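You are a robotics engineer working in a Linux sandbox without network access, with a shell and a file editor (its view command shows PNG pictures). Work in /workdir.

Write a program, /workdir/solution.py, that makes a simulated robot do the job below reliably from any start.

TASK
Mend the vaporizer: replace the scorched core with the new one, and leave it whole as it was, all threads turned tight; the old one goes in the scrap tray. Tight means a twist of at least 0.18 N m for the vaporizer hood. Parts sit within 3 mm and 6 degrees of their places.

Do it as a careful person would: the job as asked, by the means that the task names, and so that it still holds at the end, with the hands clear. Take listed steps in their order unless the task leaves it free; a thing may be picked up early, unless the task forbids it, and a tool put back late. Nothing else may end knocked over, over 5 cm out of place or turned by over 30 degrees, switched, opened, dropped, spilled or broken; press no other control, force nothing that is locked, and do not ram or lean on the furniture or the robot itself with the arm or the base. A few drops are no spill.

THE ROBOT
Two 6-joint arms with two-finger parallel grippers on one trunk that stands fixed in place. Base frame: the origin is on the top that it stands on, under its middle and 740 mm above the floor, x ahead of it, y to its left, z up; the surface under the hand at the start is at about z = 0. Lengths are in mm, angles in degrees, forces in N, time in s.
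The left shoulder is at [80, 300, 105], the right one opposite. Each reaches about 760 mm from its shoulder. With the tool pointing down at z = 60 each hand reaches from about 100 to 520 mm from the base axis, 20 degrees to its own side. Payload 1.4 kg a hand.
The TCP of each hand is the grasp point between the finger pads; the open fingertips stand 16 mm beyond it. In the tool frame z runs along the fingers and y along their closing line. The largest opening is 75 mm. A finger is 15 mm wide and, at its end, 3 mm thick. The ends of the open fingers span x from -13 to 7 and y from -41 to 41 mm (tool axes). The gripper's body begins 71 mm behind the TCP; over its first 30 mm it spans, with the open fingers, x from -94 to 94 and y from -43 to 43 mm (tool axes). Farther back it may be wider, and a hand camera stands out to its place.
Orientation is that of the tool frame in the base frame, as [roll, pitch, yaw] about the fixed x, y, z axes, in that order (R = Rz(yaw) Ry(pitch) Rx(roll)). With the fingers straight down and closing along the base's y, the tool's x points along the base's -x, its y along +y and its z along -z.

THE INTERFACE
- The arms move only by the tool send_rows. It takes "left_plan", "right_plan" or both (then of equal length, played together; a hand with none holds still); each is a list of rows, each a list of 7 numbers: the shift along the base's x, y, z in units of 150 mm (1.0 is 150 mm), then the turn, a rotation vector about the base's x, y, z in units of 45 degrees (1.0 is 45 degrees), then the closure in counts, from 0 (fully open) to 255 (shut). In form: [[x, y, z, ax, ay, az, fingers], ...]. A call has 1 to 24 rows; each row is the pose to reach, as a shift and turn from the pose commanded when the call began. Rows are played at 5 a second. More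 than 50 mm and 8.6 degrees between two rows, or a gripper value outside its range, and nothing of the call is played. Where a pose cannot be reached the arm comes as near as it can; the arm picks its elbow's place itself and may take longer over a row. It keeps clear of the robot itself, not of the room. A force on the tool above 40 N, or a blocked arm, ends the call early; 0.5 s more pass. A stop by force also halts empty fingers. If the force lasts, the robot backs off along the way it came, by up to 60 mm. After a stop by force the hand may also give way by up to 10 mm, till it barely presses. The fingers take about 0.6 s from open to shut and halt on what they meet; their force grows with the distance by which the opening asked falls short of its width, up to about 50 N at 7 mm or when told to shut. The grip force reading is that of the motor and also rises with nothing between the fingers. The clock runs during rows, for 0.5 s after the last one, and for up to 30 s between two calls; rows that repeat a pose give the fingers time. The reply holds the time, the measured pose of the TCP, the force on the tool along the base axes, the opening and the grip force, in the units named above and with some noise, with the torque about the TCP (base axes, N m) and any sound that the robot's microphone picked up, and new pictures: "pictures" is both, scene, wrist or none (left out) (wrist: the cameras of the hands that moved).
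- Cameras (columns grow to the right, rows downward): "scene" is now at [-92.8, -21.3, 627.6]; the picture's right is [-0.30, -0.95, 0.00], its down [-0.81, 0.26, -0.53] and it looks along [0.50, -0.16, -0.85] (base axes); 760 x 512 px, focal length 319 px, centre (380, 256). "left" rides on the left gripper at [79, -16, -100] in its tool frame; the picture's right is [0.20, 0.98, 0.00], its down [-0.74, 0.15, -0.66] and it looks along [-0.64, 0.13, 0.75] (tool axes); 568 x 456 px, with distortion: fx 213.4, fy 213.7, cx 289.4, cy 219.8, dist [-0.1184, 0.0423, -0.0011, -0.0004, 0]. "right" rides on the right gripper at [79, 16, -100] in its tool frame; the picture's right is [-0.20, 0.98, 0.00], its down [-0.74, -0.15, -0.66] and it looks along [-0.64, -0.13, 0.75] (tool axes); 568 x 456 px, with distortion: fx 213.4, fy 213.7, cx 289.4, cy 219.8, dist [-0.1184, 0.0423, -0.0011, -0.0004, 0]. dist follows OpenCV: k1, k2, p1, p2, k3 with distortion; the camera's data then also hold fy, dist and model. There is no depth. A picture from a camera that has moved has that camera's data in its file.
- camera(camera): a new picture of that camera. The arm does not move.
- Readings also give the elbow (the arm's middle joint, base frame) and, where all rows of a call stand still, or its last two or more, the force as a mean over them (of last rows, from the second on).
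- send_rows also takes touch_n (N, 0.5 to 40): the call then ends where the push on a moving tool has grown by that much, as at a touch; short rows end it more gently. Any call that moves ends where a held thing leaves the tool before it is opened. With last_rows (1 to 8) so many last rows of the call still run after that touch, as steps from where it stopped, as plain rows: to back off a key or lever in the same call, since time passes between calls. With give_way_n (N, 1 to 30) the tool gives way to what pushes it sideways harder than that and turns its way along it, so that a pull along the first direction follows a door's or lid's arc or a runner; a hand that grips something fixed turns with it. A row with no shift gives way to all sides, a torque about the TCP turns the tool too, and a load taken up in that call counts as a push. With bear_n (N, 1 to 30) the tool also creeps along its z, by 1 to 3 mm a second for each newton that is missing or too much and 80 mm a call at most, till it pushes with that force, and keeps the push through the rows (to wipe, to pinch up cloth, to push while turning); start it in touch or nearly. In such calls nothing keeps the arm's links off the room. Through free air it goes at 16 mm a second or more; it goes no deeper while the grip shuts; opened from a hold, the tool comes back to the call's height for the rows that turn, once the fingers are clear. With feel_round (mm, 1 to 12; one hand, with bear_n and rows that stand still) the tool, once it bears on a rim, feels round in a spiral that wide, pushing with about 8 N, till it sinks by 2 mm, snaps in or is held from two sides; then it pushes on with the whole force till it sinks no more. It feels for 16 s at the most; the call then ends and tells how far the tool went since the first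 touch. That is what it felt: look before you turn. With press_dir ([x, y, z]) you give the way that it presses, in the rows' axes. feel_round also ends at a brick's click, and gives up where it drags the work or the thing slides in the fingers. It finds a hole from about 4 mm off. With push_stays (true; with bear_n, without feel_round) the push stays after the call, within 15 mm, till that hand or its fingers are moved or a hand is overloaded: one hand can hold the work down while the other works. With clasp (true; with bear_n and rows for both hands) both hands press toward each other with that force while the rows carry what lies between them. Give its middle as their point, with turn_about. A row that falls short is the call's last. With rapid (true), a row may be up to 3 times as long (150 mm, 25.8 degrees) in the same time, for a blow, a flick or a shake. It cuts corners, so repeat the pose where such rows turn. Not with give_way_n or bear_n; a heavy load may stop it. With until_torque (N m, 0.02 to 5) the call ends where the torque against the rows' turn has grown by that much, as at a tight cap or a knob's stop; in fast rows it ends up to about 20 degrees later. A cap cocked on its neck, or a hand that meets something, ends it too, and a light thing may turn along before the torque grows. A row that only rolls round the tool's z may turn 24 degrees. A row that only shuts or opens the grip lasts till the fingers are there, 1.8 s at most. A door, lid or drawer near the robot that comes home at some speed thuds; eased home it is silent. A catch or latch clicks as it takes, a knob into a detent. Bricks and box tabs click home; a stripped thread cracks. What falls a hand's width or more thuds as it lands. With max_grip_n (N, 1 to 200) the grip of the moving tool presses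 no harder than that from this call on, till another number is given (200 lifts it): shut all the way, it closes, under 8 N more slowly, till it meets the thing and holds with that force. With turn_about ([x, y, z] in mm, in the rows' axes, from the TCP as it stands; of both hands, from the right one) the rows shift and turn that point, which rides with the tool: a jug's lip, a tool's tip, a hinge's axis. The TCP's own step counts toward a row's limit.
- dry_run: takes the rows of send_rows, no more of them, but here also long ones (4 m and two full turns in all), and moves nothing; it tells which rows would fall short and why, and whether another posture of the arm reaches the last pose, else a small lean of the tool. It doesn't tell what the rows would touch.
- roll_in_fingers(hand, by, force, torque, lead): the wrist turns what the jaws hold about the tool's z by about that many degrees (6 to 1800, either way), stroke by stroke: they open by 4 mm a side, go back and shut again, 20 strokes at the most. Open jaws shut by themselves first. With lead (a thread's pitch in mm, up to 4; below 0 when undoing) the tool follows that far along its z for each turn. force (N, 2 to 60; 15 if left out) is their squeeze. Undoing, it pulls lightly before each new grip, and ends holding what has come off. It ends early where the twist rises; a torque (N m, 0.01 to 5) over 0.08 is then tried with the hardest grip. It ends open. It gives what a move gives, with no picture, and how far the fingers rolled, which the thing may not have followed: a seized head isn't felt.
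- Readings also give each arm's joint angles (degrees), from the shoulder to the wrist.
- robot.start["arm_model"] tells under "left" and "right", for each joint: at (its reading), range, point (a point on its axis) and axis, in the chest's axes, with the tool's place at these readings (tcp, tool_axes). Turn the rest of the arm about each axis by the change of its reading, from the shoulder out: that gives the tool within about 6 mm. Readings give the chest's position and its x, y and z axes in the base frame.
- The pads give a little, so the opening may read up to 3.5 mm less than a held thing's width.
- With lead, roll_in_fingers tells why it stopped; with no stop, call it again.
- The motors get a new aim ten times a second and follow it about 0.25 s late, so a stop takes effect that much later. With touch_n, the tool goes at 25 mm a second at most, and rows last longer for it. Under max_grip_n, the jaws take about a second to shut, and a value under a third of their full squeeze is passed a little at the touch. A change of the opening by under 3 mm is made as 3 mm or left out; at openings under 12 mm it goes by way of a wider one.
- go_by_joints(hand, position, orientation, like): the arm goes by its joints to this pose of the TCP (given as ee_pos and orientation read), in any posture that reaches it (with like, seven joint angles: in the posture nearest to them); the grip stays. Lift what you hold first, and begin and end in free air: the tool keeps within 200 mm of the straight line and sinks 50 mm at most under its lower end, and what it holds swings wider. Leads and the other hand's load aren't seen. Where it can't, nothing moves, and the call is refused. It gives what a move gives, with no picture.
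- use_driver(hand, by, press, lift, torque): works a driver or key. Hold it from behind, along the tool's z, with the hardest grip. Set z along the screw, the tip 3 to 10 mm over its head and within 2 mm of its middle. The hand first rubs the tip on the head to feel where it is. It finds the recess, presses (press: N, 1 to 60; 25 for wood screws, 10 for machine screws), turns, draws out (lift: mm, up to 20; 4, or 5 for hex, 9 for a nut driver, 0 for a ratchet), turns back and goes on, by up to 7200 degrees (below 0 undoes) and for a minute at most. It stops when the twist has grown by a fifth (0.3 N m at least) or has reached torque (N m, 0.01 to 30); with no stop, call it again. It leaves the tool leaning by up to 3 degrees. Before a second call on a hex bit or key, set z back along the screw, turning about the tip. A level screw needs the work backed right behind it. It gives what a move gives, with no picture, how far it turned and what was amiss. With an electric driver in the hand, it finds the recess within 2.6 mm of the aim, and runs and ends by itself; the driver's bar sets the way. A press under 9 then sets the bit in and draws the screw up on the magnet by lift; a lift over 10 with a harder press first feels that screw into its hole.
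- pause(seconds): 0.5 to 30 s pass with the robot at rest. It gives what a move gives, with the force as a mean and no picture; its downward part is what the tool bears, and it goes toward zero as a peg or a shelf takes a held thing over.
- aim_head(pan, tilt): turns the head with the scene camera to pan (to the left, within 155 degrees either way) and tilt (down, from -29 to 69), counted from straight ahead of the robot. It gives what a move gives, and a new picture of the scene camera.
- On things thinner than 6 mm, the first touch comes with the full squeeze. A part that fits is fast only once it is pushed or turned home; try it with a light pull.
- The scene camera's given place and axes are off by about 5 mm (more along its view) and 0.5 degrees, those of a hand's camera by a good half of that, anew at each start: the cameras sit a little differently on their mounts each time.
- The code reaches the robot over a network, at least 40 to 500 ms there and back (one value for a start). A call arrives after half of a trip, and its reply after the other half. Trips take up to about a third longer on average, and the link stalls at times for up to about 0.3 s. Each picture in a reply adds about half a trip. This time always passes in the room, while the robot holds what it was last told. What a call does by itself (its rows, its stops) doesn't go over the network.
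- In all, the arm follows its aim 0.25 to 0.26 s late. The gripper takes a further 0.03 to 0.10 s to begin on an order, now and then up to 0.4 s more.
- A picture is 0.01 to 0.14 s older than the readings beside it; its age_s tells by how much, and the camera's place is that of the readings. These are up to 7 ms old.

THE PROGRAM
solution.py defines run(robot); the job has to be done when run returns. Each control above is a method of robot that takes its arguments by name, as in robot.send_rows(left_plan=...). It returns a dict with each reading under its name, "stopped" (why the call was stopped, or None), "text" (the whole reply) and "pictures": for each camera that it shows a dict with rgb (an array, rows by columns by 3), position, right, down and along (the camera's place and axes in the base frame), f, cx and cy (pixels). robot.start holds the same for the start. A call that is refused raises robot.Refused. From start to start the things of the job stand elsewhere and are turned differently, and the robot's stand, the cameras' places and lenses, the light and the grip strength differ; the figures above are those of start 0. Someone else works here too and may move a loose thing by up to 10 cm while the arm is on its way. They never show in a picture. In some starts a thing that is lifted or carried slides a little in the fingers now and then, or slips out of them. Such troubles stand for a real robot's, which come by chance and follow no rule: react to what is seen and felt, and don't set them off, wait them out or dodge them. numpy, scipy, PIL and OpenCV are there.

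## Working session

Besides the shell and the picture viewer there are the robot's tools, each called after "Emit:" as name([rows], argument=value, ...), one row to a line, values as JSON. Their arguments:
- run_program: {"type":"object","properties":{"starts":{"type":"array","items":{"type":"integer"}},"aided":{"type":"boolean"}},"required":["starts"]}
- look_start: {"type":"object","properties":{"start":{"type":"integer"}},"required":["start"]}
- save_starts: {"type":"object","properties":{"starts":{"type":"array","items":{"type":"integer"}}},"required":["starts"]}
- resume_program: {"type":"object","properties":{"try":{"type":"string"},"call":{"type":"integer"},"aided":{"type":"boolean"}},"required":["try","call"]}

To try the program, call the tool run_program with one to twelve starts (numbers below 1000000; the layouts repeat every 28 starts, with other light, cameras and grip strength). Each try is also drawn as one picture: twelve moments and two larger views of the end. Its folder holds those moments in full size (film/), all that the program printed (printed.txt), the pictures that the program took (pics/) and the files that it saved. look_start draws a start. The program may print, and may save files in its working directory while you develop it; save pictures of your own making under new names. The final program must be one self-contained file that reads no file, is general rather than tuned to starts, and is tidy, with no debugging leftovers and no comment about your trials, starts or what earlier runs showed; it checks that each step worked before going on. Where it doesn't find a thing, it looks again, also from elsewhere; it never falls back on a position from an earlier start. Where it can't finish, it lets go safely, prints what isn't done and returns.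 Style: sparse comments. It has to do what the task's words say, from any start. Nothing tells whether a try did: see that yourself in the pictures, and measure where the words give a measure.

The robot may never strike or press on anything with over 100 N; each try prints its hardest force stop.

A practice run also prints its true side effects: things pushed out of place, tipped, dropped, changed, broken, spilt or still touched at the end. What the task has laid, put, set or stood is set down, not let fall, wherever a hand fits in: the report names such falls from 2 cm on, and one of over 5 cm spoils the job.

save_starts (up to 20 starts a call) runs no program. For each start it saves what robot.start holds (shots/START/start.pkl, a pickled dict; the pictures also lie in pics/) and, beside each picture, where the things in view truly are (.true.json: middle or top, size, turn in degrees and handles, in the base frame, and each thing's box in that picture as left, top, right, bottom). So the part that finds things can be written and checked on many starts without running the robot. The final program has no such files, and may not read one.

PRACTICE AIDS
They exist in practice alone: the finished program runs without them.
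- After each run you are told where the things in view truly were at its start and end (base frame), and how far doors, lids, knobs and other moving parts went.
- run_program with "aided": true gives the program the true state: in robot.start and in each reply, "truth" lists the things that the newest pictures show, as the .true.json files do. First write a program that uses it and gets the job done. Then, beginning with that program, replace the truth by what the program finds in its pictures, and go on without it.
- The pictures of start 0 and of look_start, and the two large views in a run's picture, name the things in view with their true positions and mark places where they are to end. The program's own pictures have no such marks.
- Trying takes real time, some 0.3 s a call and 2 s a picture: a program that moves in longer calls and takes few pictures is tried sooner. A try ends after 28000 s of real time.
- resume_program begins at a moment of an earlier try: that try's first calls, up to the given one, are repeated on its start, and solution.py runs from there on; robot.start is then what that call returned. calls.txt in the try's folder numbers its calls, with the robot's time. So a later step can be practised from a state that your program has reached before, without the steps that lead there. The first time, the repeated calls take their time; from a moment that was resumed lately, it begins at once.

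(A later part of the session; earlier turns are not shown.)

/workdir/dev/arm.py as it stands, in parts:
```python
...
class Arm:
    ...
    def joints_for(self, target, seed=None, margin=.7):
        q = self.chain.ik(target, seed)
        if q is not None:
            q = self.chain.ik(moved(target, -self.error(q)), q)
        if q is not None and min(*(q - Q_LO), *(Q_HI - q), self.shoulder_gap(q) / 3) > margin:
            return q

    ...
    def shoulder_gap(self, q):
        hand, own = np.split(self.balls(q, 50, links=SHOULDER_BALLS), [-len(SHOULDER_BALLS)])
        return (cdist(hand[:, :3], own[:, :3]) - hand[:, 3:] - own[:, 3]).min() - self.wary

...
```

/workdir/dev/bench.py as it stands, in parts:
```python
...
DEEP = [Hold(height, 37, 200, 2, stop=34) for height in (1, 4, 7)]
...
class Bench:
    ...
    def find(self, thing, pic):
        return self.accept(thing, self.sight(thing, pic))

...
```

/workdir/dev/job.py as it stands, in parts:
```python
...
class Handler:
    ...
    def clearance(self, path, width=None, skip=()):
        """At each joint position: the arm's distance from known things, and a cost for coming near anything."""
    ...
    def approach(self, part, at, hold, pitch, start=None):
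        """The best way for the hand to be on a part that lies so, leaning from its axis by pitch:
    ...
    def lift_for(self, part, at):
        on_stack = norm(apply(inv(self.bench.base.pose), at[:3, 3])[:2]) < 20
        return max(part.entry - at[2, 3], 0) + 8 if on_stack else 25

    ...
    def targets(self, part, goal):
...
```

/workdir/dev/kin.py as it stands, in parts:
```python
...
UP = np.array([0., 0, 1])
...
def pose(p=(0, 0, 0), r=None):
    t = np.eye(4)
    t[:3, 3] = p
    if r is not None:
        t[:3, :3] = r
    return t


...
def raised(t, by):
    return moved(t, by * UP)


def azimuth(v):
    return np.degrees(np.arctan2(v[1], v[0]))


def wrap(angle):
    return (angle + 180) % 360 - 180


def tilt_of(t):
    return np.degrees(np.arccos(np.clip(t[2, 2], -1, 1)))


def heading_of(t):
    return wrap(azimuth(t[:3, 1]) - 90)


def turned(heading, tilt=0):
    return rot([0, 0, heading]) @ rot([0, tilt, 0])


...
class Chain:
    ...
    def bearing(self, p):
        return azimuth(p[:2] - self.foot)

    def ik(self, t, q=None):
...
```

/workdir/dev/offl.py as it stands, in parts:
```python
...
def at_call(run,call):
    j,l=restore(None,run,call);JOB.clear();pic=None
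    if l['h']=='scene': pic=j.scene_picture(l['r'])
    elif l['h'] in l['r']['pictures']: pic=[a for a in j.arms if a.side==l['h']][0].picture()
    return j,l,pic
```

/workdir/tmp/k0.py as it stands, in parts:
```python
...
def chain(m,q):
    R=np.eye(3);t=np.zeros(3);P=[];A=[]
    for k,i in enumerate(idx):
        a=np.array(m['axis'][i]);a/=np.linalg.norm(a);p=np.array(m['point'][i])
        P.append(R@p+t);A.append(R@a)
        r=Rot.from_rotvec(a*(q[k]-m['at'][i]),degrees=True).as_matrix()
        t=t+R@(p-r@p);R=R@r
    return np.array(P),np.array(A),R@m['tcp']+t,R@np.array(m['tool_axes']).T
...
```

```bash
cd /workdir/dev; sed -n 1,330p job.py
```

```text
from bench import *  #DEV
from itertools import product


class Handler:
    """Finds, picks up and puts down the parts."""

    def __init__(self, robot):
        self.robot, self.bench = robot, Bench()
        self.head = np.array(robot.start['pictures']['scene']['position'])
        self.arms = [Arm(robot, 'right'), Arm(robot, 'left')]
        self.arm, self.hold, self.held, self.in_hand = self.arms[0], None, None, None

    @property
    def idle(self):
        return self.arms[self.arm is self.arms[0]]

    def clearance(self, path, width=None, skip=()):
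        """At each joint position: the arm's distance from known things, and a cost for coming near anything."""
        bench, load = self.bench, []
        skip = [t for thing in skip for t in bench.group(thing)]
        if self.held and not skip:
            skip = bench.group(self.held)
            load = [t.balls(self.in_hand @ inv(self.held.pose) @ t.pose) for t in skip]
        balls = np.vstack([self.arm.balls(q, width or self.arm.width, load) for q in path])
        other = self.idle.balls(self.idle.q, self.idle.width)
        solid, heap = bench.distance(balls[:, :3], skip)
        solid = np.minimum(solid, (cdist(balls[:, :3], other[:, :3]) - other[:, 3]).min(1) - 15) - balls[:, 3]
        solid = np.minimum(solid, 4 * (balls[:, 2] - balls[:, 3]) + 3 + 100 * (balls[:, 3] > 44))
        solid, heap = (d.reshape(len(path), -1).min(1) for d in (solid, heap - balls[:, 3]))
        solid = np.minimum(solid, [3 * self.arm.shoulder_gap(q) for q in path])
        return solid, 10 * np.exp(-solid / 7) + np.logaddexp(0, (5 - heap) / 7)

    def above(self, tool, z):
        """Joints that lift the tool to that height, leaning as much as it takes."""
        for lean in range(0, 45, 5):
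            lifted = raised(tool, max(0, z - tool[2, 3]))
            axis = turned(self.arm.chain.bearing(tool[:3, 3]))[:, 1]
            q = self.arm.joints_for(moved(lifted, [0, 0, 0, *(-lean * axis)]), margin=2)
            if q is not None:
                return q

    def travel(self, goal, **options):
        """Goes to a pose over or round whatever stands in the way."""
        arm, end = self.arm, self.above(goal, 0)
        if end is None:
            raise Mishap(f'the {arm.side} arm cannot reach {goal[:3, 3].round()}')

        def rated(*stops):
            path = [arm.q]
            for q in (*stops, end):
                way = gap(arm.chain.fk(path[-1]), arm.chain.fk(q))
                steps = int(max(norm(way[:3]) / 13, norm(way[3:]) / 3.5, np.abs(q - path[-1]).max() / 4)) // 2 * 2 + 2
                path += list(np.linspace(path[-1], q, steps + 1)[1:])
            solid, cost = self.clearance(path[1:])
            height = np.mean([arm.chain.fk(q)[2, 3] for q in path[::4]])
            return cost.sum() + .03 * len(path) + .03 * height * bool(self.held), solid.min(), path[2::2]

        low = max(arm.pose[2, 3], goal[2, 3])
        ways = [()] + [(self.above(arm.pose, z), self.above(goal, z)) for z in np.arange(low, max(290, low + 1), 30)]
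        best = min((rated(*way) for way in ways if all(q is not None for q in way)), key=lambda r: r[0])
        if best[1] < 4:
            for d in np.random.default_rng(0).normal([0, 0, 30, 0, 0, 0], [25, 25, 25, 8, 8, 15], (120, 6)):
                aside = moved(arm.pose, d)
                way = arm.joints_for(aside, arm.q, 2), self.above(aside, 260), self.above(goal, 260)
                if all(q is not None for q in way):
                    best = min(best, rated(*way), key=lambda r: r[0])
        print('   travel', round(best[0], 1), 'clear', round(best[1], 1), 'rows', len(best[2]))  #DEV
        arm.fly(best[2], **options)

    def approach(self, part, at, hold, pitch, start=None):
        """The best way for the hand to be on a part that lies so, leaning from its axis by pitch:
        cost and the part's pose turned toward the hand. One that is brought from a start may lie in any direction."""
        arm, centre, tilt = self.arm, apply(at, UP * part.height / 2), tilt_of(at)
        bearing, tilts = arm.chain.bearing(centre), [tilt, -tilt] if 1 < tilt < 179 else [tilt]
        ways = product((0, 20, -20, 40, -40, 60, -60, 80, -80, 100, -100), tilts)
        if start is None and len(tilts) > 1:
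            ways = [(wrap(azimuth(t * at[:3, 2]) - bearing), t) for t in tilts]
        best = np.inf, None
        for turn, tilt in ways:
            price = abs(turn) / 60
            if hold.stop and start is not None:
                price += abs(wrap(bearing + turn - heading_of(start))) / 12
            if price > best[0] or not -55 < wrap(pitch - tilt) < 85:
                continue
            frame = pose(centre, turned(bearing + turn, tilt)) @ pose(-UP * part.height / 2)
            tool = frame @ hold.tool(pitch)
            low = arm.joints_for(raised(tool, 3), margin=3)
            high = None if low is None else arm.joints_for(raised(tool, self.lift_for(part, at)), low, 2.5)
            if high is not None:
                solid, cost = self.clearance([low, high], hold.opening, [part])
                if solid.min() > 2 and cost.sum() + price < best[0]:
                    best = cost.sum() + price, frame
        return best

    def lift_for(self, part, at):
        on_stack = norm(apply(inv(self.bench.base.pose), at[:3, 3])[:2]) < 20
        return max(part.entry - at[2, 3], 0) + 8 if on_stack else 25

    def plan(self, part, holds, targets):
        """How to take the part so that it can be put at one of the targets, which come with a cost:
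        the hold, the pitch, and the part's pose now and there."""
        now, tilt = part.pose, tilt_of(part.pose)
        best, upright, ring = (np.inf, None), tilt < 17, part is self.bench.ring
        if not 17 <= tilt <= 163:
            now = pose(part.centre, turned(0, 180 * round(tilt / 180))) @ pose(-UP * part.height / 2)
        for hold in holds:
            for more in (0, 5, -6, 10, 16, 24, 33, 42) if upright else np.arange(-180, 180, 4) - hold.lean:
                pitch = hold.lean + more
                extra = abs(more) / ((4 if ring else 12) if upright else (20 if ring else 200))
                extra += 1.5 * (hold.height - holds[0].height)
                if extra > best[0] or upright and more < 0 and self.bench.mouth.carrier is part:
                    continue
                cost, start = self.approach(part, now, hold, pitch)
                for price, target in targets:
                    if cost + extra + price < best[0]:
                        further, end = self.approach(part, raised(target, max(0, 8 - hold.height)), hold, pitch, start)
                        best = min(best, (cost + extra + price + further, (hold, pitch, start, end)), key=lambda b: b[0])
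        print('   plan', part.name, round(best[0], 1), best[1] and (best[1][0].height, best[1][1], heading_of(best[1][2]).round(), heading_of(best[1][3]).round(), tilt_of(best[1][3]).round(), best[1][3][:3, 3]))  #DEV
        return best[1]

    def free_spot(self, part, arms):
        """A bare place in easy reach, where the part is not in the way of the hand at another thing."""
        bench, spots = self.bench, np.c_[CELLS.reshape(-1, 2), np.full(CELLS.size // 2, 15)]
        cost = norm(spots[:, :2] - part.centre[:2], axis=1) / 70 + np.exp((part.radius + 45 - bench.room.ravel()) / 14)
        cost += 1e3 * (~ndimage.binary_erosion(bench.bare).ravel() | (spots[:, 0] < 150))
        for arm in arms:
            out = spots[:, :2] - arm.chain.foot
            cost += ((norm(out, axis=1) - 290) / 110) ** 4 + np.exp((45 - bench.room_at(spots[:, :2] + 60 * unit(out))) / 20)
        for t in bench.others(*bench.group(part)):
            if t.carrier is None:
                margin = 80 if bench.hood in (t, part) and t is not bench.base else 50
                cost += np.exp((part.radius + margin - t.shapes[0].distance(apply(inv(t.pose), spots))) / 12)
        if cost.min() > 40:
            raise Trouble(f'there is no room to put the {part.name} down')
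        return spots[cost.argmin()] * [1, 1, 0]

    def arms_as_bodies(self, arms):
        return [(Balls(arm.balls(arm.q, arm.width) + [0, 0, 0, 3]), pose()) for arm in arms]

    def scene(self, spot):
        d = spot - self.head
        reply = self.robot.aim_head(pan=float(azimuth(d)), tilt=float(min(68, -azimuth([norm(d[:2]), d[2]]))))
        note_scene(reply)  #DEV
        return self.scene_picture(reply)

    def scene_picture(self, reply):
        pic = Picture(reply['pictures']['scene'])
        pic.hand = self.arms_as_bodies(self.arms)
        self.bench.map_table(pic)
        return pic

    def observe(self, along=()):
        """A picture from the hand. Near the vaporizer it also serves to correct the arm's estimate."""
        arm, bench, base = self.arm, self.bench, self.bench.base
        arm.picture()
        self.carry_along()
        if norm(arm.pose[:2, 3] - base.pose[:2, 3]) < 70 and not base.lost:
            site = arm.sight(base.pose, bench.bodies([base, *along]), bench.bodies(bench.others(base, *along)), base.doubt)
            if site is None:
                base.lost = True
                raise Mishap('the vaporizer is not where it was')
            bench.shift(base, site)
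            base.doubt = .5
            self.carry_along()
        pic = arm.picture()
        pic.hand += self.arms_as_bodies([self.idle])
        bench.map_table(pic)
        return pic

    def lookout(self, bearing):
        return hand_pose(np.r_[self.arm.chain.foot, 0] + turned(bearing) @ [230, 0, 250], bearing, 35)

    def withdraw(self):
        self.travel(self.lookout(25 * np.sign(self.arm.chain.foot[1])))

    def make_way(self, spot):
        """Takes the idle hand away if it is near the spot."""
        if norm(self.idle.pose[:3, 3] - spot) < 230:
            self.arm = self.idle
            try:
                self.withdraw()
            finally:
                self.arm = self.idle

    def views(self, near):
        yield self.observe()
        yield self.scene(near)
        for turn in (0, 40, -40, 80, -80):
            self.travel(self.lookout(np.clip(self.arm.chain.bearing(near) + turn, -70, 70)), picture=True)
            yield self.observe()
            yield self.scene(near)

    def search(self, thing):
        """Looks for a thing from one place after another, and grows less particular as it goes."""
        near = thing.centre if thing.pose[0, 3] else np.r_[self.arm.chain.foot * .6 + [330, 0], 0]
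        sightings = []
        for pic in self.views(near):
            sightings.append(self.bench.sight(thing, pic))
            if self.bench.accept(thing, max(sightings, key=lambda s: s.merit), max(.45, 1 - .08 * len(sightings))):
                return
        raise Trouble(f'the {thing.name} is nowhere to be seen')

    def carry_along(self):
        if self.held:
            self.bench.shift(self.held, self.arm.pose @ self.in_hand)

    def check_hold(self):
        """Sees how the part sits in the fingers."""
        arm, part = self.arm, self.held
        pic, tips = self.observe(), apply(arm.pose, [9 * UP, 16 * UP])
        spread = [2.5, 1.2, 3.5, 3, 5, .01] if part is self.bench.ring else [2.5, .5, 2.5, .7, 4, .01]
        if (abs(arm.width - self.hold.width) > 4
                or not self.bench.refine(part, pic, np.kron(np.eye(2), arm.pose[:3, :3]) * spread, tips[0], (0, 7, 14))
                or part.shapes[0].distance(apply(inv(part.pose), tips)).min() > 4):
            raise Mishap(f'the {part.name} is not in the fingers')
        self.in_hand = inv(arm.pose) @ part.pose

    def look_at(self, part):
        """Holds the hand over a part and finds its exact pose, wherever it has got to."""
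        arm = self.arm
        for _ in range(6):
            if part.lost:
                self.search(part)
            self.make_way(part.centre)
            view, close = self.view_of(part), part.doubt < 7
            if norm(gap(arm.pose, view)[:3]) > 20:
                self.travel(view, picture=True)
            if self.bench.find(part, self.observe()) and close and norm(part.centre[:2] - view[:2, 3]) < 30:
                return
        raise Trouble(f'the {part.name} cannot be made out')

    def view_of(self, part):
        """A pose over the part in which the hand is well clear of everything."""
        top = max(50, max(t.span(t.pose)[1] for t in self.bench.group(part)) + 22 + 60 * (part.doubt > 7))
        bearing, far = self.arm.chain.bearing(part.centre), norm(part.centre[:2] - self.arm.chain.foot)
        best = np.inf, None
        for up, turn in product(range(0, 220, 20), (0, 30, -30, 60, -60, 90, -90)):
            if up / 10 + abs(turn) / 60 < best[0]:
                view = hand_pose([*part.centre[:2], top + up], bearing + turn, 15 + max(0, far - 420) / 6)
                q = self.above(view, 0)
                if q is not None:
                    best = min(best, (up / 10 + abs(turn) / 60 + self.clearance([q])[1][0], view), key=lambda b: b[0])
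        if best[1] is None:
            raise Trouble(f'the {part.name} is out of reach')
        return best[1]

    def grip(self, part, squeeze=None):
        arm, hold = self.arm, self.hold
        arm.set_width(hold.stop, max_grip_n=squeeze or hold.squeeze)
        if hold.stop:
            self.ease_grip(hold.stop)
        if abs(arm.width - hold.width + 1) > 3.5 + bool(hold.stop):
            raise Mishap(f'the fingers missed the {part.name}')
        self.held, self.in_hand = part, inv(arm.pose) @ part.pose
        self.in_hand[1, 3] = -hold.side

    def ease_grip(self, opening):
        """Tries openings till the ring is only just nipped; from a harder grip it springs away."""
        arm = self.arm
        for most in (11.5, 13, 17, 23, 30):
            if arm.force < most and (arm.force > 4.5 or arm.width < 34.2):
                return
            opening = min(arm.width - .9, 35.2) if 4.5 < arm.force < 40 else opening - .6
            arm.set_width(43)
            arm.set_width(opening)

    def release(self):
        self.carry_along()
        if norm(gap(self.arm.cmd, self.arm.read)) > 4:
            with suppress(Slipped):
                self.arm.relax()
        self.held = None
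        self.arm.set_width(self.hold.opening)

    def reach_for(self, part, pitch, frame):
        arm, tool = self.arm, frame @ self.hold.tool(pitch)
        self.bench.shift(part, frame)
        if abs(arm.width - self.hold.opening) > 3:
            arm.set_width(self.hold.opening)
        over = raised(tool, max(arm.pose[2, 3] - tool[2, 3], 25))
        if norm(gap(arm.pose, over)) > 12:
            self.travel(over)
        arm.settle(tool, 2, 1 if part is self.bench.ring else 2.5)

    def lift(self, part):
        start, part.carrier = self.arm.pose, None
        up = raised(start, self.lift_for(part, part.pose) + 2)
        self.arm.move(up, step=6, picture=True)
        if self.arm.pose[2, 3] < up[2, 3] - 14:
            self.put_back(start)
        self.check_hold()

    def put_back(self, start):
        self.arm.move(start, step=3)
        self.release()
        raise Mishap('something came along with the part')

    def hop(self, ring, tool):
        """Moves the ring without a pause: once off the core it gives way, and may creep out of the fingers."""
        arm, start, ring.carrier = self.arm, self.arm.pose, None
        up = raised(start, self.lift_for(ring, ring.pose) + 2)
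        over = raised(tool, max(up[2, 3] - tool[2, 3], 20))
        with suppress(Slipped):
            arm.move(up, step=10, rest=0)
        if arm.force > 4.5 and arm.width > 34.7:
            ring.hold = ring.hold._replace(height=ring.hold.height + 1)
            self.put_back(start)
        for _ in range(3):
            with suppress(Slipped):
                far = norm(gap(arm.pose, tool)[:2])
                way = [up] * int(arm.pose[2, 3] < up[2, 3] - 6) + [over]
                if far > 70:
                    self.travel(over)
                return arm.move(*way * int(5 < far <= 70), tool, step=19, turn=8)

    def tool_for(self, target):
        """The tool's pose that brings the held part to the target; the part may turn about its own axis."""
        spin = heading_of(inv(self.in_hand))
        return target @ pose(r=turned(-spin)) @ inv(self.in_hand)

    def height_over(self, target):
        return (self.arm.pose @ self.in_hand)[2, 3] - target[2, 3]

    def set_down(self, part, target):
        arm = self.arm
        arm.move(self.tool_for(raised(target, 9)), step=8)
        for depth in (3, 8, 13, 19):
            arm.move(self.tool_for(raised(target, -depth)), step=3)
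            if self.height_over(target) + depth > 3:
```

```bash
cd /workdir/dev; sed -n 331,620p job.py; cat devhead.py devtail.py offl.py evalset.py mk.sh ed.py
```

```text
                break
        if self.height_over(target) > 12:
            raise Mishap(f'something is in the way under the {part.name}')

    def insert(self, part, heading):
        """Lowers the held part into its seat, working it round a little where it catches."""
        arm, bench = self.arm, self.bench
        seat = lambda z: pose([*self.axis_under(part), z], turned(heading))
        stages = [(part.entry, part.seat)]
        if part is bench.hood:
            stages = [(part.entry, part.entry - 10), (bench.base.height, part.seat)]
        elif self.hold.side:  # the finger inside the ring lands on the core
            stages = [(part.entry, part.entry - apply(inv(self.in_hand), 16 * UP)[2])]
        self.travel(self.tool_for(seat(part.entry + 9)), picture=True)
        for entry, end in stages:
            for attempt in range(4):
                if attempt or entry != part.entry:
                    arm.move(self.tool_for(seat(entry + 9)), step=6, picture=True)
                self.check_hold()
                arm.settle(self.tool_for(seat(entry + 2)), 1.1, 4, 7)
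                down = self.tool_for(seat(end - 3))
                arm.move(down, step=3, picture=True)
                self.check_hold()
                for radius in (2.5, 4):
                    if part.pose[2, 3] > end + 2.2 and part is not bench.ring:
                        print('WIGGLE', part.name, radius)  #DEV
                        arm.move(*[moved(down, radius * turned(a)[:, 0]) for a in range(0, 450, 45)], down, picture=True)
                        self.check_hold()
                if part.pose[2, 3] < end + 2.2 and tilt_of(part.pose) < 7:
                    break
                print('RETRY', part.name)  #DEV
            else:
                arm.move(self.tool_for(seat(part.entry + 9)), step=6)
                raise Mishap(f'the {part.name} does not go into its seat')

    def axis_under(self, part):
        bench = self.bench
        under = {bench.ring: bench.new, bench.chamber: bench.new, bench.cap: bench.chamber}.get(part, bench.base)
        return (.7 * under.centre + .3 * bench.base.centre)[:2]

    def let_go(self, part):
        bench = self.bench
        self.release()
        part.doubt = 3.
        if norm(part.centre[:2] - bench.base.centre[:2]) < 20:
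            bench.shift(part, raised(bench.base.pose, min(part.seat, part.pose[2, 3] + 1)))
            part.carrier = bench.base
        elif tilt_of(part.pose) < 20:
            bench.shift(part, pose(part.pose[:3, 3]))
        top = max(t.span(t.pose)[1] for t in bench.group(part))
        self.arm.move(raised(self.arm.pose, np.clip(top + 30 - self.arm.pose[2, 3], 18, 50)), step=8, picture=True)

    def targets(self, part, goal):
        bench, tilt = self.bench, tilt_of(part.pose)
        if goal == 'seat':
            return [(0, pose([*bench.base.pose[:2, 3], part.entry + 3 if part is bench.ring else part.seat]))]
        if goal == 'tray':
            middle = bench.tray.pose[:3, 3] + 4 * UP
            toward = unit(np.r_[self.arm.chain.foot, 4] - middle)
            return [(d / 20 + t / 60, part.resting(middle + d * toward, 0, t))
                    for d in (0, 16) for t in (0, 90, 180) if abs(t - tilt) < 100]
        plate = [apply(bench.base.pose, [x, y, PLATE]) for x in (37, -37) for y in (33, -33)]
        table = self.free_spot(part, [self.arm])
        if part is bench.ring:
            return [(0, part.resting(spot)) for spot in plate] + [(12, part.resting(table))]
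        askew = [] if tilt < 30 else [(3, 7), (30, 96)] if part is bench.mouth else [(2, 8), (5, 15), (30, 92)]
        return [(price, part.resting(table, 0, t)) for price, t in [(0, 0)] + askew]

    def put(self, part, goal, target):
        if goal == 'seat':
            self.insert(part, heading_of(target))
        else:
            self.travel(self.tool_for(raised(target, 30)), picture=True)
            self.check_hold()
            if goal == 'tray':
                tray, before = self.bench.tray, self.bench.tray.centre
                if not self.bench.find(tray, self.observe()) or norm(tray.centre - before) > 30:
                    raise Mishap('the tray is not where it was')
                target = moved(target, tray.centre - before)
            self.set_down(part, target)

    def transfer(self, part, goal):
        """Takes the part and puts it at the goal, or else stands it where it can be taken better."""
        bench, place = self.bench, self.bench.place_of(part)
        awkward = tilt_of(part.pose) > 12 and part is not bench.mouth or part is bench.ring and place != 'aside'
        for goal in dict.fromkeys(['aside' if goal == 'seat' and awkward else goal, 'aside']):
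            holds = [part.hold] if part is not bench.ring or place == 'seat' else BY_WALL if goal == 'seat' else DEEP
            plan = self.plan(part, holds, self.targets(part, goal))
            if plan:
                break
        else:
            raise Trouble(f'the {part.name} cannot be taken from where it is')
        self.hold, pitch, start, end = plan
        self.reach_for(part, pitch, start)
        threaded = part is bench.hood and place in ('seat', 'thread')
        if threaded and goal != 'seat':
            self.unscrew(pitch)
        else:
            self.grip(part)
        if self.hold.stop:
            self.hop(part, end @ self.hold.tool(pitch))
        elif not (threaded and goal == 'seat'):
            self.lift(part)
            self.put(part, goal, end)
        if part is bench.hood and goal == 'seat':
            self.screw_on(pitch)
        self.let_go(part)

    def bring(self, part, goal):
        """Gets a part into its seat, onto the table or into the tray, and sees that it is there."""
        bench = self.bench
        for _ in range(10):
            TAG[0] = part.name.split()[-1] + '>' + goal  #DEV
            try:
                for thing in [bench.base] + [bench.tray] * (goal == 'tray'):
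                    if thing.lost:
                        self.search(thing)
                    self.make_way(thing.centre)
                self.look_at(part)
                if bench.place_of(part) == goal:
                    return
                self.transfer(part, goal)
            except Mishap as mishap:
                print('MISHAP', mishap)  #DEV
                self.recover()
        raise Trouble(f'the {part.name} could not be brought to the {goal}')

    def recover(self):
        """After a mishap: sets down what is still in the fingers, opens them and backs off."""
        arm, part = self.arm, self.held
        with suppress(Mishap):
            arm.relax()
            self.carry_along()
            if part and self.gripping() and self.bench.place_of(part) not in ('seat', 'thread'):
                self.back_off(self.lift_for(part, part.pose))
                self.carry_along()
                spot = self.free_spot(part, [arm])
                target = moved(part.pose, [*(spot - part.centre)[:2], -part.span(part.pose)[0], 0, 0,
                                           arm.chain.bearing(spot) - heading_of(arm.pose)])
                self.travel(raised(target, 30) @ inv(self.in_hand))
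                self.set_down(part, target @ pose(r=turned(heading_of(inv(self.in_hand)))))
                return self.let_go(part)
        self.carry_along()
        self.held = None
        if part:
            part.lost = True
        with suppress(Mishap):
            if self.hold and arm.width < self.hold.opening - 3:
                arm.set_width(self.hold.opening)
            self.back_off(30)

    def gripping(self):
        return abs(self.arm.width - self.hold.width + 1) < 4 and self.arm.force > 4.5

    def back_off(self, by):
        arm = self.arm
        path = [self.above(arm.pose, arm.pose[2, 3] + d) for d in np.linspace(0, by, int(by / 10) + 2)[1:]]
        arm.drive([q for q in path if q is not None], picture=True)


class Job(Handler):
    def survey(self):
        """Finds the things, picks the arm and learns how it is bent by looking at the vaporizer from three sides."""
        bench, base = self.bench, self.bench.base
        if not bench.find(base, self.scene_picture(self.robot.start)):
            self.search(base)
        self.arm = arm = min(self.arms, key=lambda a: norm(a.chain.foot - base.centre[:2]))
        for other in self.arms:
            bench.map_table(other.picture())
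        mounted, sides = arm.find_mount(), [(-35, 30, 225), (35, 30, 225), (0, 35, 240)]
        for _ in range(7):
            if base.lost:
                self.search(base)
            turn, back, z = sides[-1]
            heading = arm.chain.bearing(base.centre) + turn
            with suppress(Mishap):
                self.travel(hand_pose(base.pose[:3, 3] + turned(heading) @ [-back, 0, z], heading, 25), picture=True)
                mounted = mounted or arm.find_mount()
                pic = self.observe([bench.hood])
                sides.pop()
                for thing in (bench.tray, bench.new):
                    if thing.lost:
                        bench.find(thing, pic)
            if not sides:
                return
        raise Trouble('the vaporizer cannot be made out')

    def on_hood(self, pitch, turn, rise=0.):
        hood, base = self.bench.hood, self.bench.base
        return hand_pose([*base.pose[:2, 3], hood.pose[2, 3] + hood.hold.height + rise], self.arm.chain.bearing(base.centre) + turn, pitch)

    def sweep(self, pitch):
        """How far the hand can swing round the hood, each way from where it is."""
        ends = []
        for step in (-5, 5):
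            turn = self.turn_now()
            while abs(turn + step) < 66 or abs(turn + step) < abs(turn):
                path = [self.arm.joints_for(self.on_hood(pitch, turn + step, z - self.bench.hood.pose[2, 3]), margin=4) for z in (60, 86)]
                if any(q is None for q in path) or self.clearance(path, 75, [self.bench.base, self.bench.hood])[1].max() > 1.2:
                    break
                turn += step
            ends.append(turn)
        print('   sweep', ends)  #DEV
        if ends[1] - ends[0] < 25:
            raise Trouble('there is no room to turn the hood')
        return ends

    def turn_now(self):
        return wrap(heading_of(self.arm.pose) - self.arm.chain.bearing(self.bench.base.centre))

    def swing(self, pitch, to, rise=0., press=0., **options):
        start = self.turn_now()
        shares = np.linspace(0, 1, int(abs(to - start) / 13) + 2)[1:]
        return self.arm.move(*[self.on_hood(pitch, start + s * (to - start), s * rise - press) for s in shares], **options)

    def regrip(self, pitch, turn, squeeze=None):
        """Opens, swings back, measures the hood's height and grips it again."""
        hood, base = self.bench.hood, self.bench.base
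        if self.held:
            self.release()
        self.bench.shift(hood, raised(base.pose, hood.pose[2, 3]))
        self.swing(pitch, turn, picture=True)
        if not self.bench.refine(hood, self.observe(), [.5, .5, 1.2, .3, .3, 0]):
            raise Mishap('the hood is not on its thread')
        self.grip(hood, squeeze)

    def unscrew(self, pitch):
        """Turns the hood till a light pull lifts it, and ends holding it."""
        arm, hood, home = self.arm, self.bench.hood, self.turn_now()
        first, last = self.sweep(pitch)
        self.bench.tight = False
        for _ in range(int(2400 / (last - first))):
            loose = hood.pose[2, 3] > hood.seat - 1.5
            end = max(home, first + 25) if loose else last
            self.regrip(pitch, first, 45 if hood.pose[2, 3] < HOME + 1 else None)
            self.swing(pitch, end, min(PITCH * (end - first) / 360, max(hood.seat - hood.pose[2, 3], 0)))
            if loose:
                level = arm.pose
                arm.move(raised(level, 12), step=3, picture=True)
                self.check_hold()
                if hood.pose[2, 3] > hood.seat + 3:
                    return
                arm.move(level, step=3)
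        raise Trouble('the hood does not come off')

    def screw_on(self, pitch):
        """Turns the hood down till it is tight; one that binds too early is taken off again."""
        self.turn_down(pitch)
        self.bench.tight = self.bench.hood.pose[2, 3] < HOME + 3
        print('>> TIGHT', self.bench.hood.pose[2, 3], self.arm.twist)  #DEV
        if not self.bench.tight:
            self.unscrew(pitch)
            raise Mishap('the hood binds on its thread')

    def turn_down(self, pitch):
        arm, hood, strained = self.arm, self.bench.hood, 0
        last, first = self.sweep(pitch)
        for _ in range(int(2200 / (first - last))):
            sink = min(PITCH * (self.turn_now() - last) / 360, max(hood.pose[2, 3] - HOME, 0))
            if not self.swing(pitch, last, -sink, 2, turn=4 if hood.pose[2, 3] < HOME + 2.5 else 7, until_torque=.15):
                self.carry_along()
                for turn in np.arange(self.turn_now() - 3, last, -2):
                    self.swing(pitch, turn, rest=2)
                    strained += 2 * (arm.twist > TIGHT)
                    if arm.twist > FIRM or strained > 45:
                        return
            self.regrip(pitch, first, 200 if hood.pose[2, 3] < HOME + 3.5 else None)
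        raise Mishap('the hood does not tighten')

    def mend(self):
        bench = self.bench
        self.survey()
        for thing in (bench.tray, bench.new):
            if thing.lost:
                self.search(thing)
        self.scene(np.r_[self.arm.chain.foot + [280, 0], 0])
        for part in (bench.hood, bench.chamber, bench.ring):
            self.bring(part, 'aside')
        self.bring(bench.old, 'tray')
        for part in (bench.new, bench.ring, bench.chamber, bench.cap, bench.hood, bench.mouth):
            self.bring(part, 'seat')
        self.withdraw()
        print('DONE')  #DEV


def run(robot):
    job = Job(robot)
    JOB.append(job)  #DEV
    job.mend()
def tr(a,*names):
    for t in a.reply.get("truth",[]):
        if any(n in t["name"] for n in names) and "centre" in t: print("      T",t["name"],t["centre"],t["yaw"],t["tilt"],t["foot_top_z"])
import pickle, contextlib, traceback, time, zlib
import numpy as np
np.set_printoptions(precision=2, suppress=True, linewidth=220)
LOG=[];TAG=[''];JOB=[];TRUTH={};FITS=[]
def thing(r,n):
    for t in r.get('truth',[]):
        if t['name']==n: return t
def _truth(r):
    if r.get('pictures'):
        for t in r.get('truth',[]):
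            o=TRUTH.get(t['name'])
            if o and 'centre' in t and t['name'] in('desk vaporizer','scrap tray','leaflet') and np.abs(np.subtract(o['centre'],t['centre'])).max()>4: print('MOVED',t['name'],o['centre'],t['centre'],o['yaw'],t['yaw'])
            TRUTH[t['name']]=t
def note(a):
    r=a.reply;_truth(r);j=JOB[0] if JOB else None
    LOG.append(dict(h=a.side, r=r, cmd=a.cmd, pose=a.pose, mount=a.mount, tag=TAG[0], held=j and j.held and j.held.name, things=j and {t.name:t.pose for t in j.bench.things},snap=j and snap(j)))
    extra=[l for l in r['text'].split('\n') if not l.startswith(('left_','right_','time','chest','head','left joints','right joints'))]
    print(len(LOG),TAG[0],a.pose[:3,3].round(1),'lag',gap(a.cmd,a.read)[[0,1,2,5]].round(1),'F',r[a.side+'_ft_force'],'Mz',a.twist,'w',a.width,r[a.side+'_finger_force'],*extra)
def note_scene(r):
    _truth(r);LOG.append(dict(h='scene',r=r,tag=TAG[0],snap=snap(JOB[0])));print(len(LOG),'scene')
def seen(th,at,found,pic,*more):
    t=thing(LOG[-1]['r'],{'vaporizer':'desk vaporizer'}.get(th.name,th.name)) if LOG else None;c=apply(at,UP*th.height/2)
    print('   fit',th.name,round(found,2),*more,c.round(1),'tilt',tilt_of(at).round(1),'moved',(c-th.centre).round(1) if th.pose is not None else '',*(('ERR',(c-t['centre']).round(1),'ttilt',t['tilt']) if t else ()))
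    FITS.append(dict(name=th.name,call=len(LOG),at=at,found=found,truth=t,cam=pic.pose,hand=JOB[0].arm.pose,more=more,things={x.name:None if x.lost else x.pose for x in JOB[0].bench.things}))
def snap(j):
    return zlib.compress(pickle.dumps(([{k:v for k,v in a.__dict__.items() if k not in('robot','chain','shape','reply')} for a in j.arms],j.arms.index(j.arm),j.held and j.held.name,(j.in_hand,j.hold and tuple(j.hold),j.bench.tight),{t.name:(t.pose,t.carrier and t.carrier.name,t.doubt,t.lost) for t in j.bench.things},j.bench.bare,j.bench.room.astype(np.int16))))
def restore(robot,run,call):
    start,L=pickle.load(open(f'/workdir/runs/{run}/log.pkl','rb'));l=L[call-1]
    class R: pass
    r=R();r.start=start;j=Job(r);j.robot=robot;JOB.append(j);by={t.name:t for t in j.bench.things};by[None]=None
    for x in [dict(r=start)]+L[:call]: _truth(x['r'])
    if l.get('snap'):
        arms,k,held,j.in_hand,things,j.bench.bare,room=pickle.loads(zlib.decompress(l['snap']));j.bench.room=room*1.
        if isinstance(j.in_hand,tuple): j.in_hand,j.hold,j.bench.tight=j.in_hand[0],j.in_hand[1] and Hold(*j.in_hand[1]),(j.in_hand+(False,))[2]
        for a,d in zip(j.arms,arms): a.__dict__.update(d)
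        j.arm,j.held=j.arms[k],by[held]
        for n,(p,c,d,*lost) in things.items(): by[n].pose,by[n].carrier,by[n].doubt,by[n].lost=p,by[c],d,bool(lost and lost[0])
    for a in j.arms: a.robot=robot;a.reply=l['r']
    return j,l
_run = run
def run(robot):
    _truth(robot.start)
    with open('out.txt','w') as f, contextlib.redirect_stdout(f):
        try: _run(robot)
        except Exception: traceback.print_exc(file=f)
    pickle.dump((robot.start,LOG),open('log.pkl','wb'));pickle.dump(FITS,open('fits.pkl','wb'))
    L=open('out.txt').readlines()
    print('cpu',round(time.process_time()),*[l.strip()[:100]+' |' for l in L if l.startswith(('MISHAP','MOVED','RETRY','WIGGLE'))][:6],L[-1][-160:])
# offline helpers
from util import *
import bench,job
from job import *
exec(open('/workdir/dev/devhead.py').read().split('def restore')[0].split('def note(a)')[0])
exec('def restore'+open('/workdir/dev/devhead.py').read().split('def restore')[1].replace("pickle.load(open(f'/workdir/runs/{run}/log.pkl','rb'))","cached(run)"))
import functools
cached=functools.lru_cache(1)(load)
LAST={}
def _seen(th,at,found,pic,*more): LAST.update(at=at,merit=found,more=more)
bench.seen=_seen
TN={'vaporizer':'desk vaporizer'}
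def at_call(run,call):
    j,l=restore(None,run,call);JOB.clear();pic=None
    if l['h']=='scene': pic=j.scene_picture(l['r'])
    elif l['h'] in l['r']['pictures']: pic=[a for a in j.arms if a.side==l['h']][0].picture()
    return j,l,pic
# builds candidate lists for rating the search: evalset.py out.pkl RUN...
from offl import *
import time
def cases(run):
    st,L=cached(run);F=pickle.load(open(f'/workdir/runs/{run}/fits.pkl','rb'));rng=np.random.default_rng(0);out=[]
    drop=min([i for i,l in enumerate(L) if l['tag']=='drop']+[9999])
    act=[(f['call'],f['name'],False) for f in F if f['more'] and 0<f['call']<drop and f['name'] not in('vaporizer','scrap tray')]
    out+=[c for c in act if rng.random()<(.2 if c[1]=='seal ring' else .6)]
    for i,l in enumerate(L):
        if not l['r']['pictures'] or l['tag']=='pause': continue
        if l['tag'].startswith('data'):
            n=l['tag'][5:]
            if l['h']!='scene' or rng.random()<.5: out+=[(i+1,x,True) for x in [n]+{'herb chamber':['screen cap'],'vaporizer hood':['mouthpiece']}.get(n,[])]
        elif 45<i<drop and (l['h']=='scene' or not l['held']) and rng.random()<(.5 if l['h']=='scene' else .07):
            out+=[(i+1,str(x),True) for x in rng.choice(['new core','scorched core','seal ring','herb chamber','vaporizer hood'],2,replace=False)]
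    return out
def setup(run,call,name,lost):
    with contextlib.redirect_stdout(None): j,l,pic=at_call(run,call)
    b=j.bench;th=[t for t in b.things if t.name==name][0]
    if l['h']!='scene': pic.hand+=j.arms_as_bodies([j.idle])
    if l['tag'].startswith('data'):
        if th in(b.cap,b.mouth): th.carrier=None
    if lost: th.lost=True
    t=thing(l['r'],name);tb=TRUTH['desk vaporizer'];off=(b.base.centre-tb['centre'])*(l['h']!='scene')
    return j,th,pic,t and (np.array(t['centre'])+off,t['tilt']),l
if __name__=='__main__':
  R=[]
  for run in sys.argv[2:]:
    t0=time.time();C=cases(run)
    for call,name,lost in C:
        j,th,pic,t,l=setup(run,call,name,lost);b=j.bench;S=[];rate=b.rate
        def r2(*a):
            s=rate(*a);S.append((s.merit,s.pose,len(s.members),b.detail));return s
        b.rate=r2;b.sight(th,pic);S.sort(key=lambda s:-s[0]);K=[]
        for s in S:
            if s[3][0]>.35 and not any(norm(k[1][:3,2:]-s[1][:3,2:],axis=0)@[20,1]<6 and k[2]==s[2] for k in K): K.append(s)
        R.append((run,call,name,lost,K[:25]))
    print(run,len(C),round(time.time()-t0),flush=True);pickle.dump(R,open(sys.argv[1],'wb'))
#!/bin/bash
# dev build: mk.sh main1.py [main2.py ...]
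cd /workdir/dev; cat devhead.py kin.py vis.py shapes.py arm.py bench.py job.py "$@" devtail.py | grep -v 'import \*  #DEV' > ../solution.py; python3 -m py_compile ../solution.py
import re
def sub(path, old, new, count=1):
    path='/workdir/dev/'+path;s=open(path).read()
    assert old in s, (path, old)
    open(path,'w').write(s.replace(old,new,count))
def method(path, name, new):
    path='/workdir/dev/'+path;s=open(path).read()
    m=re.search(r'^    def %s\(.*?(?=^    def |^    @|^\S|\Z)'%name, s, re.S|re.M)
    assert m, name
    body=m.group(0);tail=body[len(body.rstrip('\n')):]
    open(path,'w').write(s[:m.start()]+(new.strip('\n')+tail if new else '')+s[m.end():])
```

```bash
cd /workdir/dev; cat ../tmp/p1.py; cat > ../tmp/p3.py <<'E'
from offl import *
j,l,pic=at_call('026_start111',256);b=j.bench;part=b.ring
print(part.centre,tilt_of(part.pose),azimuth(part.pose[:3,2]),j.arm.chain.bearing(part.centre), b.base.centre)
T=j.targets(part,'aside')
for hold in DEEP:
  for pitch in range(-40,60,8):
    c,start=j.approach(part,part.pose,hold,pitch)
    if start is None: print(hold.height,pitch,'nostart');continue
    print(hold.height,pitch,round(c,1),heading_of(start).round(),[round(j.approach(part,raised(t,max(0,8-hold.height)),hold,pitch,start)[0],1) for p,t in T])
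E
../py ../tmp/p3.py
```

```text
from offl import *
import time
for a in sys.argv[1:]:
    run,call,name,goal=a.split(':');j,l,pic=at_call(run,int(call));b=j.bench;th=getattr(b,name)
    b.find(th,pic);t0=time.time();print(a,th.centre,tilt_of(th.pose),wrap(azimuth(th.pose[:3,2])-j.arm.chain.bearing(th.centre)),b.place_of(th))
    j.plan(th,DEEP if name=='ring' and b.place_of(th)!='seat' else [th.hold],j.targets(th,goal));print('view',j.view_of(th)[:3,3],heading_of(j.view_of(th)),time.time()-t0)
[310.04 319.49 118.91] 28.117554660635268 -117.93905753115752 4.457756556078413 [312.86 321.05  38.  ]
1 -40 5.0 62.0 [inf, inf, np.float64(18.6), np.float64(20.3), np.float64(9.9)]
1 -32 4.6 62.0 [inf, inf, np.float64(18.9), np.float64(20.4), np.float64(8.2)]
1 -24 4.5 62.0 [inf, inf, np.float64(19.3), np.float64(17.2), np.float64(6.0)]
1 -16 4.9 62.0 [inf, np.float64(9.5), np.float64(19.8), np.float64(15.6), np.float64(4.3)]
1 -8 5.3 62.0 [np.float64(13.6), np.float64(9.4), np.float64(20.3), np.float64(13.3), np.float64(3.6)]
1 0 5.6 62.0 [np.float64(13.6), np.float64(9.3), np.float64(20.9), np.float64(13.3), np.float64(3.6)]
1 8 5.1 62.0 [np.float64(12.9), np.float64(7.9), np.float64(9.5), np.float64(12.2), np.float64(2.6)]
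1 16 4.5 62.0 [np.float64(12.4), np.float64(6.5), np.float64(7.9), np.float64(11.4), np.float64(2.1)]
1 24 4.1 62.0 [np.float64(12.6), np.float64(5.4), np.float64(6.7), np.float64(10.7), np.float64(1.8)]
1 32 3.7 62.0 [np.float64(13.2), np.float64(4.6), np.float64(5.7), np.float64(11.6), np.float64(1.7)]
1 40 3.4 62.0 [np.float64(12.8), np.float64(4.2), np.float64(5.1), np.float64(11.1), np.float64(1.7)]
1 48 nostart
1 56 nostart
4 -40 4.0 62.0 [inf, inf, np.float64(18.6), np.float64(20.3), np.float64(9.9)]
4 -32 3.6 62.0 [inf, inf, np.float64(18.9), np.float64(20.4), np.float64(8.2)]
4 -24 3.6 62.0 [inf, inf, np.float64(19.3), np.float64(17.2), np.float64(6.0)]
4 -16 3.8 62.0 [inf, np.float64(9.5), np.float64(19.8), np.float64(15.6), np.float64(4.3)]
4 -8 4.1 62.0 [np.float64(13.6), np.float64(9.4), np.float64(20.3), np.float64(13.3), np.float64(3.6)]
4 0 4.3 62.0 [np.float64(13.6), np.float64(9.3), np.float64(20.9), np.float64(13.3), np.float64(3.6)]
4 8 3.9 62.0 [np.float64(12.9), np.float64(7.9), np.float64(9.5), np.float64(12.2), np.float64(2.6)]
4 16 3.5 62.0 [np.float64(12.4), np.float64(6.5), np.float64(7.9), np.float64(11.4), np.float64(2.1)]
4 24 3.1 62.0 [np.float64(12.6), np.float64(5.4), np.float64(6.7), np.float64(10.7), np.float64(1.8)]
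4 32 2.9 62.0 [np.float64(13.2), np.float64(4.6), np.float64(5.7), np.float64(11.6), np.float64(1.7)]
4 40 2.7 62.0 [np.float64(12.8), np.float64(4.2), np.float64(5.1), np.float64(11.1), np.float64(1.7)]
4 48 nostart
4 56 nostart
7 -40 3.1 62.0 [inf, inf, np.float64(18.6), np.float64(20.3), np.float64(9.9)]
7 -32 2.8 62.0 [inf, inf, np.float64(18.9), np.float64(20.4), np.float64(8.2)]
7 -24 2.8 62.0 [inf, inf, np.float64(19.3), np.float64(17.2), np.float64(6.0)]
7 -16 3.0 62.0 [inf, np.float64(9.5), np.float64(19.8), np.float64(15.6), np.float64(4.3)]
7 -8 3.2 62.0 [np.float64(13.6), np.float64(9.4), np.float64(20.3), np.float64(13.3), np.float64(3.6)]
7 0 3.4 62.0 [np.float64(13.6), np.float64(9.3), np.float64(20.9), np.float64(13.3), np.float64(3.6)]
7 8 3.0 62.0 [np.float64(12.9), np.float64(7.9), np.float64(9.5), np.float64(12.2), np.float64(2.6)]
7 16 2.7 62.0 [np.float64(12.4), np.float64(6.5), np.float64(7.9), np.float64(11.4), np.float64(2.1)]
7 24 2.5 62.0 [np.float64(12.6), np.float64(5.4), np.float64(6.7), np.float64(10.7), np.float64(1.8)]
7 32 2.3 62.0 [np.float64(13.2), np.float64(4.6), np.float64(5.7), np.float64(11.6), np.float64(1.7)]
7 40 2.2 62.0 [np.float64(12.8), np.float64(4.2), np.float64(5.1), np.float64(11.1), np.float64(1.7)]
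7 48 nostart
7 56 nostart
```

```bash
cd /workdir/dev; ../py ../tmp/p1.py 026_start111:256:ring:aside; cat > ../tmp/p3.py <<'E'
from offl import *
j,l,pic=at_call('026_start111',256);b=j.bench;part=b.ring;b.find(part,pic)
print(part.centre,tilt_of(part.pose),azimuth(part.pose[:3,2]),j.arm.chain.bearing(part.centre), b.base.centre,b.old.centre,b.old.lost,b.new.centre)
T=j.targets(part,'aside')
now = pose(part.centre) @ pose(-UP * part.height / 2)
for now in (now,part.pose):
 for hold in DEEP[::2]:
  for pitch in range(-16,40,8):
    c,start=j.approach(part,now,hold,pitch)
    if start is None: print(hold.height,pitch,'nostart');continue
    print(hold.height,pitch,round(c,1),heading_of(start).round(),[round(float(j.approach(part,raised(t,max(0,8-hold.height)),hold,pitch,start)[0]),1) for p,t in T])
E
../py ../tmp/p3.py
```

```text
026_start111:256:ring:aside [313.27 315.99 102.81] 43.358088778891094 -90.26573024198922 astray
   plan seal ring inf None
view [309.98 315.78 149.65] 3.611831858838457 2.3026771545410156
[313.27 315.99 102.81] 43.358088778891094 -86.65389838315075 3.611831858838471 [312.86 321.05  38.  ] [312.86 321.05  84.5 ] False [347.44 146.85  21.43]
1 -16 nostart
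1 -8 10.3 4.0 [18.4, 9.7, 15.4, 8.4, 2.8]
1 0 10.7 4.0 [18.5, 9.8, 16.0, 8.4, 2.8]
1 8 10.2 4.0 [11.0, 9.0, 13.0, 7.4, 1.5]
1 16 9.6 4.0 [9.6, 8.5, 11.5, 6.5, 0.9]
1 24 9.1 4.0 [8.9, 7.6, 10.3, 5.8, 1.7]
1 32 8.5 4.0 [8.3, 8.1, 9.3, 6.7, 5.6]
7 -16 nostart
7 -8 8.3 4.0 [18.4, 9.7, 15.4, 8.4, 2.8]
7 0 8.5 4.0 [18.5, 9.8, 16.0, 8.4, 2.8]
7 8 8.2 4.0 [11.0, 9.0, 13.0, 7.4, 1.5]
7 16 7.6 4.0 [9.6, 8.5, 11.5, 6.5, 0.9]
7 24 6.9 4.0 [8.9, 7.6, 10.3, 5.8, 1.7]
7 32 6.1 4.0 [8.3, 8.1, 9.3, 6.7, 5.6]
1 -16 nostart
1 -8 nostart
1 0 nostart
1 8 nostart
1 16 nostart
1 24 nostart
1 32 nostart
7 -16 nostart
7 -8 nostart
7 0 nostart
7 8 nostart
7 16 nostart
7 24 nostart
7 32 nostart
```

```bash
cd /workdir/dev; cat > ../tmp/p3.py <<'E'
from offl import *
j,l,pic=at_call('026_start111',256);b=j.bench;part=b.ring;b.find(part,pic);arm=j.arm
at=part.pose;centre=part.centre;bearing=arm.chain.bearing(centre);tl=tilt_of(at)
for hold in DEEP[::2]:
 for t in (tl,-tl):
  turn=wrap(azimuth(t*at[:3,2])-bearing)
  for pitch in range(-60,70,12):
    frame = pose(centre, turned(bearing + turn, t)) @ pose(-UP * part.height / 2)
    tool = frame @ hold.tool(pitch)
    low = arm.joints_for(raised(tool, 3), margin=3)
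    q=arm.chain.ik(raised(tool,3))
    high = None if low is None else arm.joints_for(raised(tool, j.lift_for(part, at)), low, 2.5)
    print(hold.height,round(t),round(turn),pitch,q,q is not None and round(arm.shoulder_gap(q)),low is not None,high is not None,j.clearance([low, high], hold.opening, [part])[0] if high is not None else '')
E
../py ../tmp/p3.py
```

```text
1 43 -90 -60 [ 29.02  63.84 103.78 126.3  145.27  20.03] 5 False False 
1 43 -90 -48 [ 31.07  53.9  103.87 114.63 145.56   1.98] 28 False False 
1 43 -90 -36 [ 31.86  43.51 104.98 103.46 143.42 -14.66] 54 False False 
1 43 -90 -24 [ 31.45  33.38 106.59  93.86 139.28 -28.99] 80 False False 
1 43 -90 -12 [ 29.8   23.95 108.23  86.18 133.54 -41.04] 105 False False 
1 43 -90 0 [ 26.85  15.47 109.63  80.3  126.4  -51.33] 127 True True [-0.47  1.82]
1 43 -90 12 [ 22.88   8.28 110.07  76.72 117.83 -60.02] 147 True True [-0.54  2.95]
1 43 -90 24 [ 17.51   2.52 110.2   74.42 108.04 -68.01] 148 True True [-0.85  4.17]
1 43 -90 36 [ 10.81  -1.59 110.07  73.33  97.13 -75.73] 148 True True [-1.03  5.38]
1 43 -90 48 [  3.02  -3.77 109.71  73.55  85.39 -83.61] 148 True True [-0.86  5.74]
1 43 -90 60 [ -5.32  -3.79 109.12  75.27  73.37 -92.06] 148 True True [-0.25  5.13]
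1 -43 90 -60 [-23.1    1.51 109.63  74.64  74.36  69.45] 148 True True [1.34 4.08]
1 -43 90 -48 [-16.09  -2.21 109.82  73.42  85.47  77.22] 148 True True [0.18 4.36]
1 -43 90 -36 [ -8.14  -3.95 109.8   73.54  97.33  85.16] 148 True True [-0.74  3.76]
1 -43 90 -24 [  0.16  -3.52 109.54  75.21 109.32  93.72] 147 True True [-1.58  2.85]
1 -43 90 -12 [  8.14  -0.78 108.98  78.72 120.66 103.38] 146 True True [-1.99  1.94]
1 -43 90 0 [ 15.2    4.24 108.08  84.39 130.61 114.77] 146 False False 
1 -43 90 12 [ 21.37  11.59 106.25  93.34 138.36 129.  ] 142 False False 
1 -43 90 24 [ 26.09  20.62 104.55 104.51 143.49 145.7 ] 125 False False 
1 -43 90 36 [ 29.4   30.52 103.64 116.69 145.75 163.98] 106 False False 
1 -43 90 48 [ 31.38  40.34 103.92 128.13 145.25 181.96] 88 False False 
1 -43 90 60 [ 32.11  49.54 105.1  137.62 142.43 197.98] 73 False False 
7 43 -90 -60 [ 29.68  63.14 103.5  126.91 144.66  19.57] 5 False False 
7 43 -90 -48 [ 31.69  53.44 103.31 115.62 144.94   1.94] 27 False False 
7 43 -90 -36 [ 32.48  43.29 104.15 104.77 142.83 -14.35] 53 False False 
7 43 -90 -24 [ 32.07  33.36 105.54  95.36 138.78 -28.43] 79 False False 
7 43 -90 -12 [ 30.44  24.07 107.02  87.74 133.14 -40.35] 103 False False 
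7 43 -90 0 [ 27.54  15.68 108.35  81.82 126.1  -50.56] 126 True True [0.3  5.93]
7 43 -90 12 [ 23.62   8.55 108.77  78.13 117.63 -59.21] 146 True True [0.51 7.28]
7 43 -90 24 [ 18.32   2.77 108.94  75.68 107.94 -67.17] 149 True True [0.77 8.65]
7 43 -90 36 [ 11.68  -1.41 108.89  74.43  97.11 -74.86] 149 True True [0.46 9.93]
7 43 -90 48 [  3.94  -3.72 108.67  74.46  85.4  -82.69] 149 True True [0.2  9.94]
7 43 -90 60 [ -4.39  -3.91 108.24  75.99  73.36 -91.09] 149 True True [0.33 9.28]
7 -43 90 -60 [-22.28   1.03 109.11  75.4   74.28  70.31] 149 True True [1.34 7.74]
7 -43 90 -48 [-15.2   -2.47 109.08  74.35  85.46  78.11] 149 True True [0.01 8.26]
7 -43 90 -36 [ -7.22  -4.02 108.86  74.65  97.34  86.1 ] 149 True True [-0.52  8.17]
7 -43 90 -24 [  1.09  -3.39 108.43  76.52 109.3   94.7 ] 149 True True [-0.73  7.25]
7 -43 90 -12 [  9.03  -0.52 107.75  80.21 120.55 104.41] 148 True True [-1.31  6.29]
7 -43 90 0 [ 16.03   4.59 106.77  86.04 130.37 115.82] 148 False False 
7 -43 90 12 [ 22.14  11.93 104.93  95.05 137.96 129.98] 140 False False 
7 -43 90 24 [ 26.79  20.85 103.32 106.12 142.95 146.45] 124 False False 
7 -43 90 36 [ 30.05  30.53 102.57 118.05 145.13 164.35] 105 False False 
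7 -43 90 48 [ 32.    40.12 103.03 129.2  144.63 181.91] 88 False False 
7 -43 90 60 [ 32.72  49.11 104.4  138.46 141.86 197.6 ] 72 False False 
```

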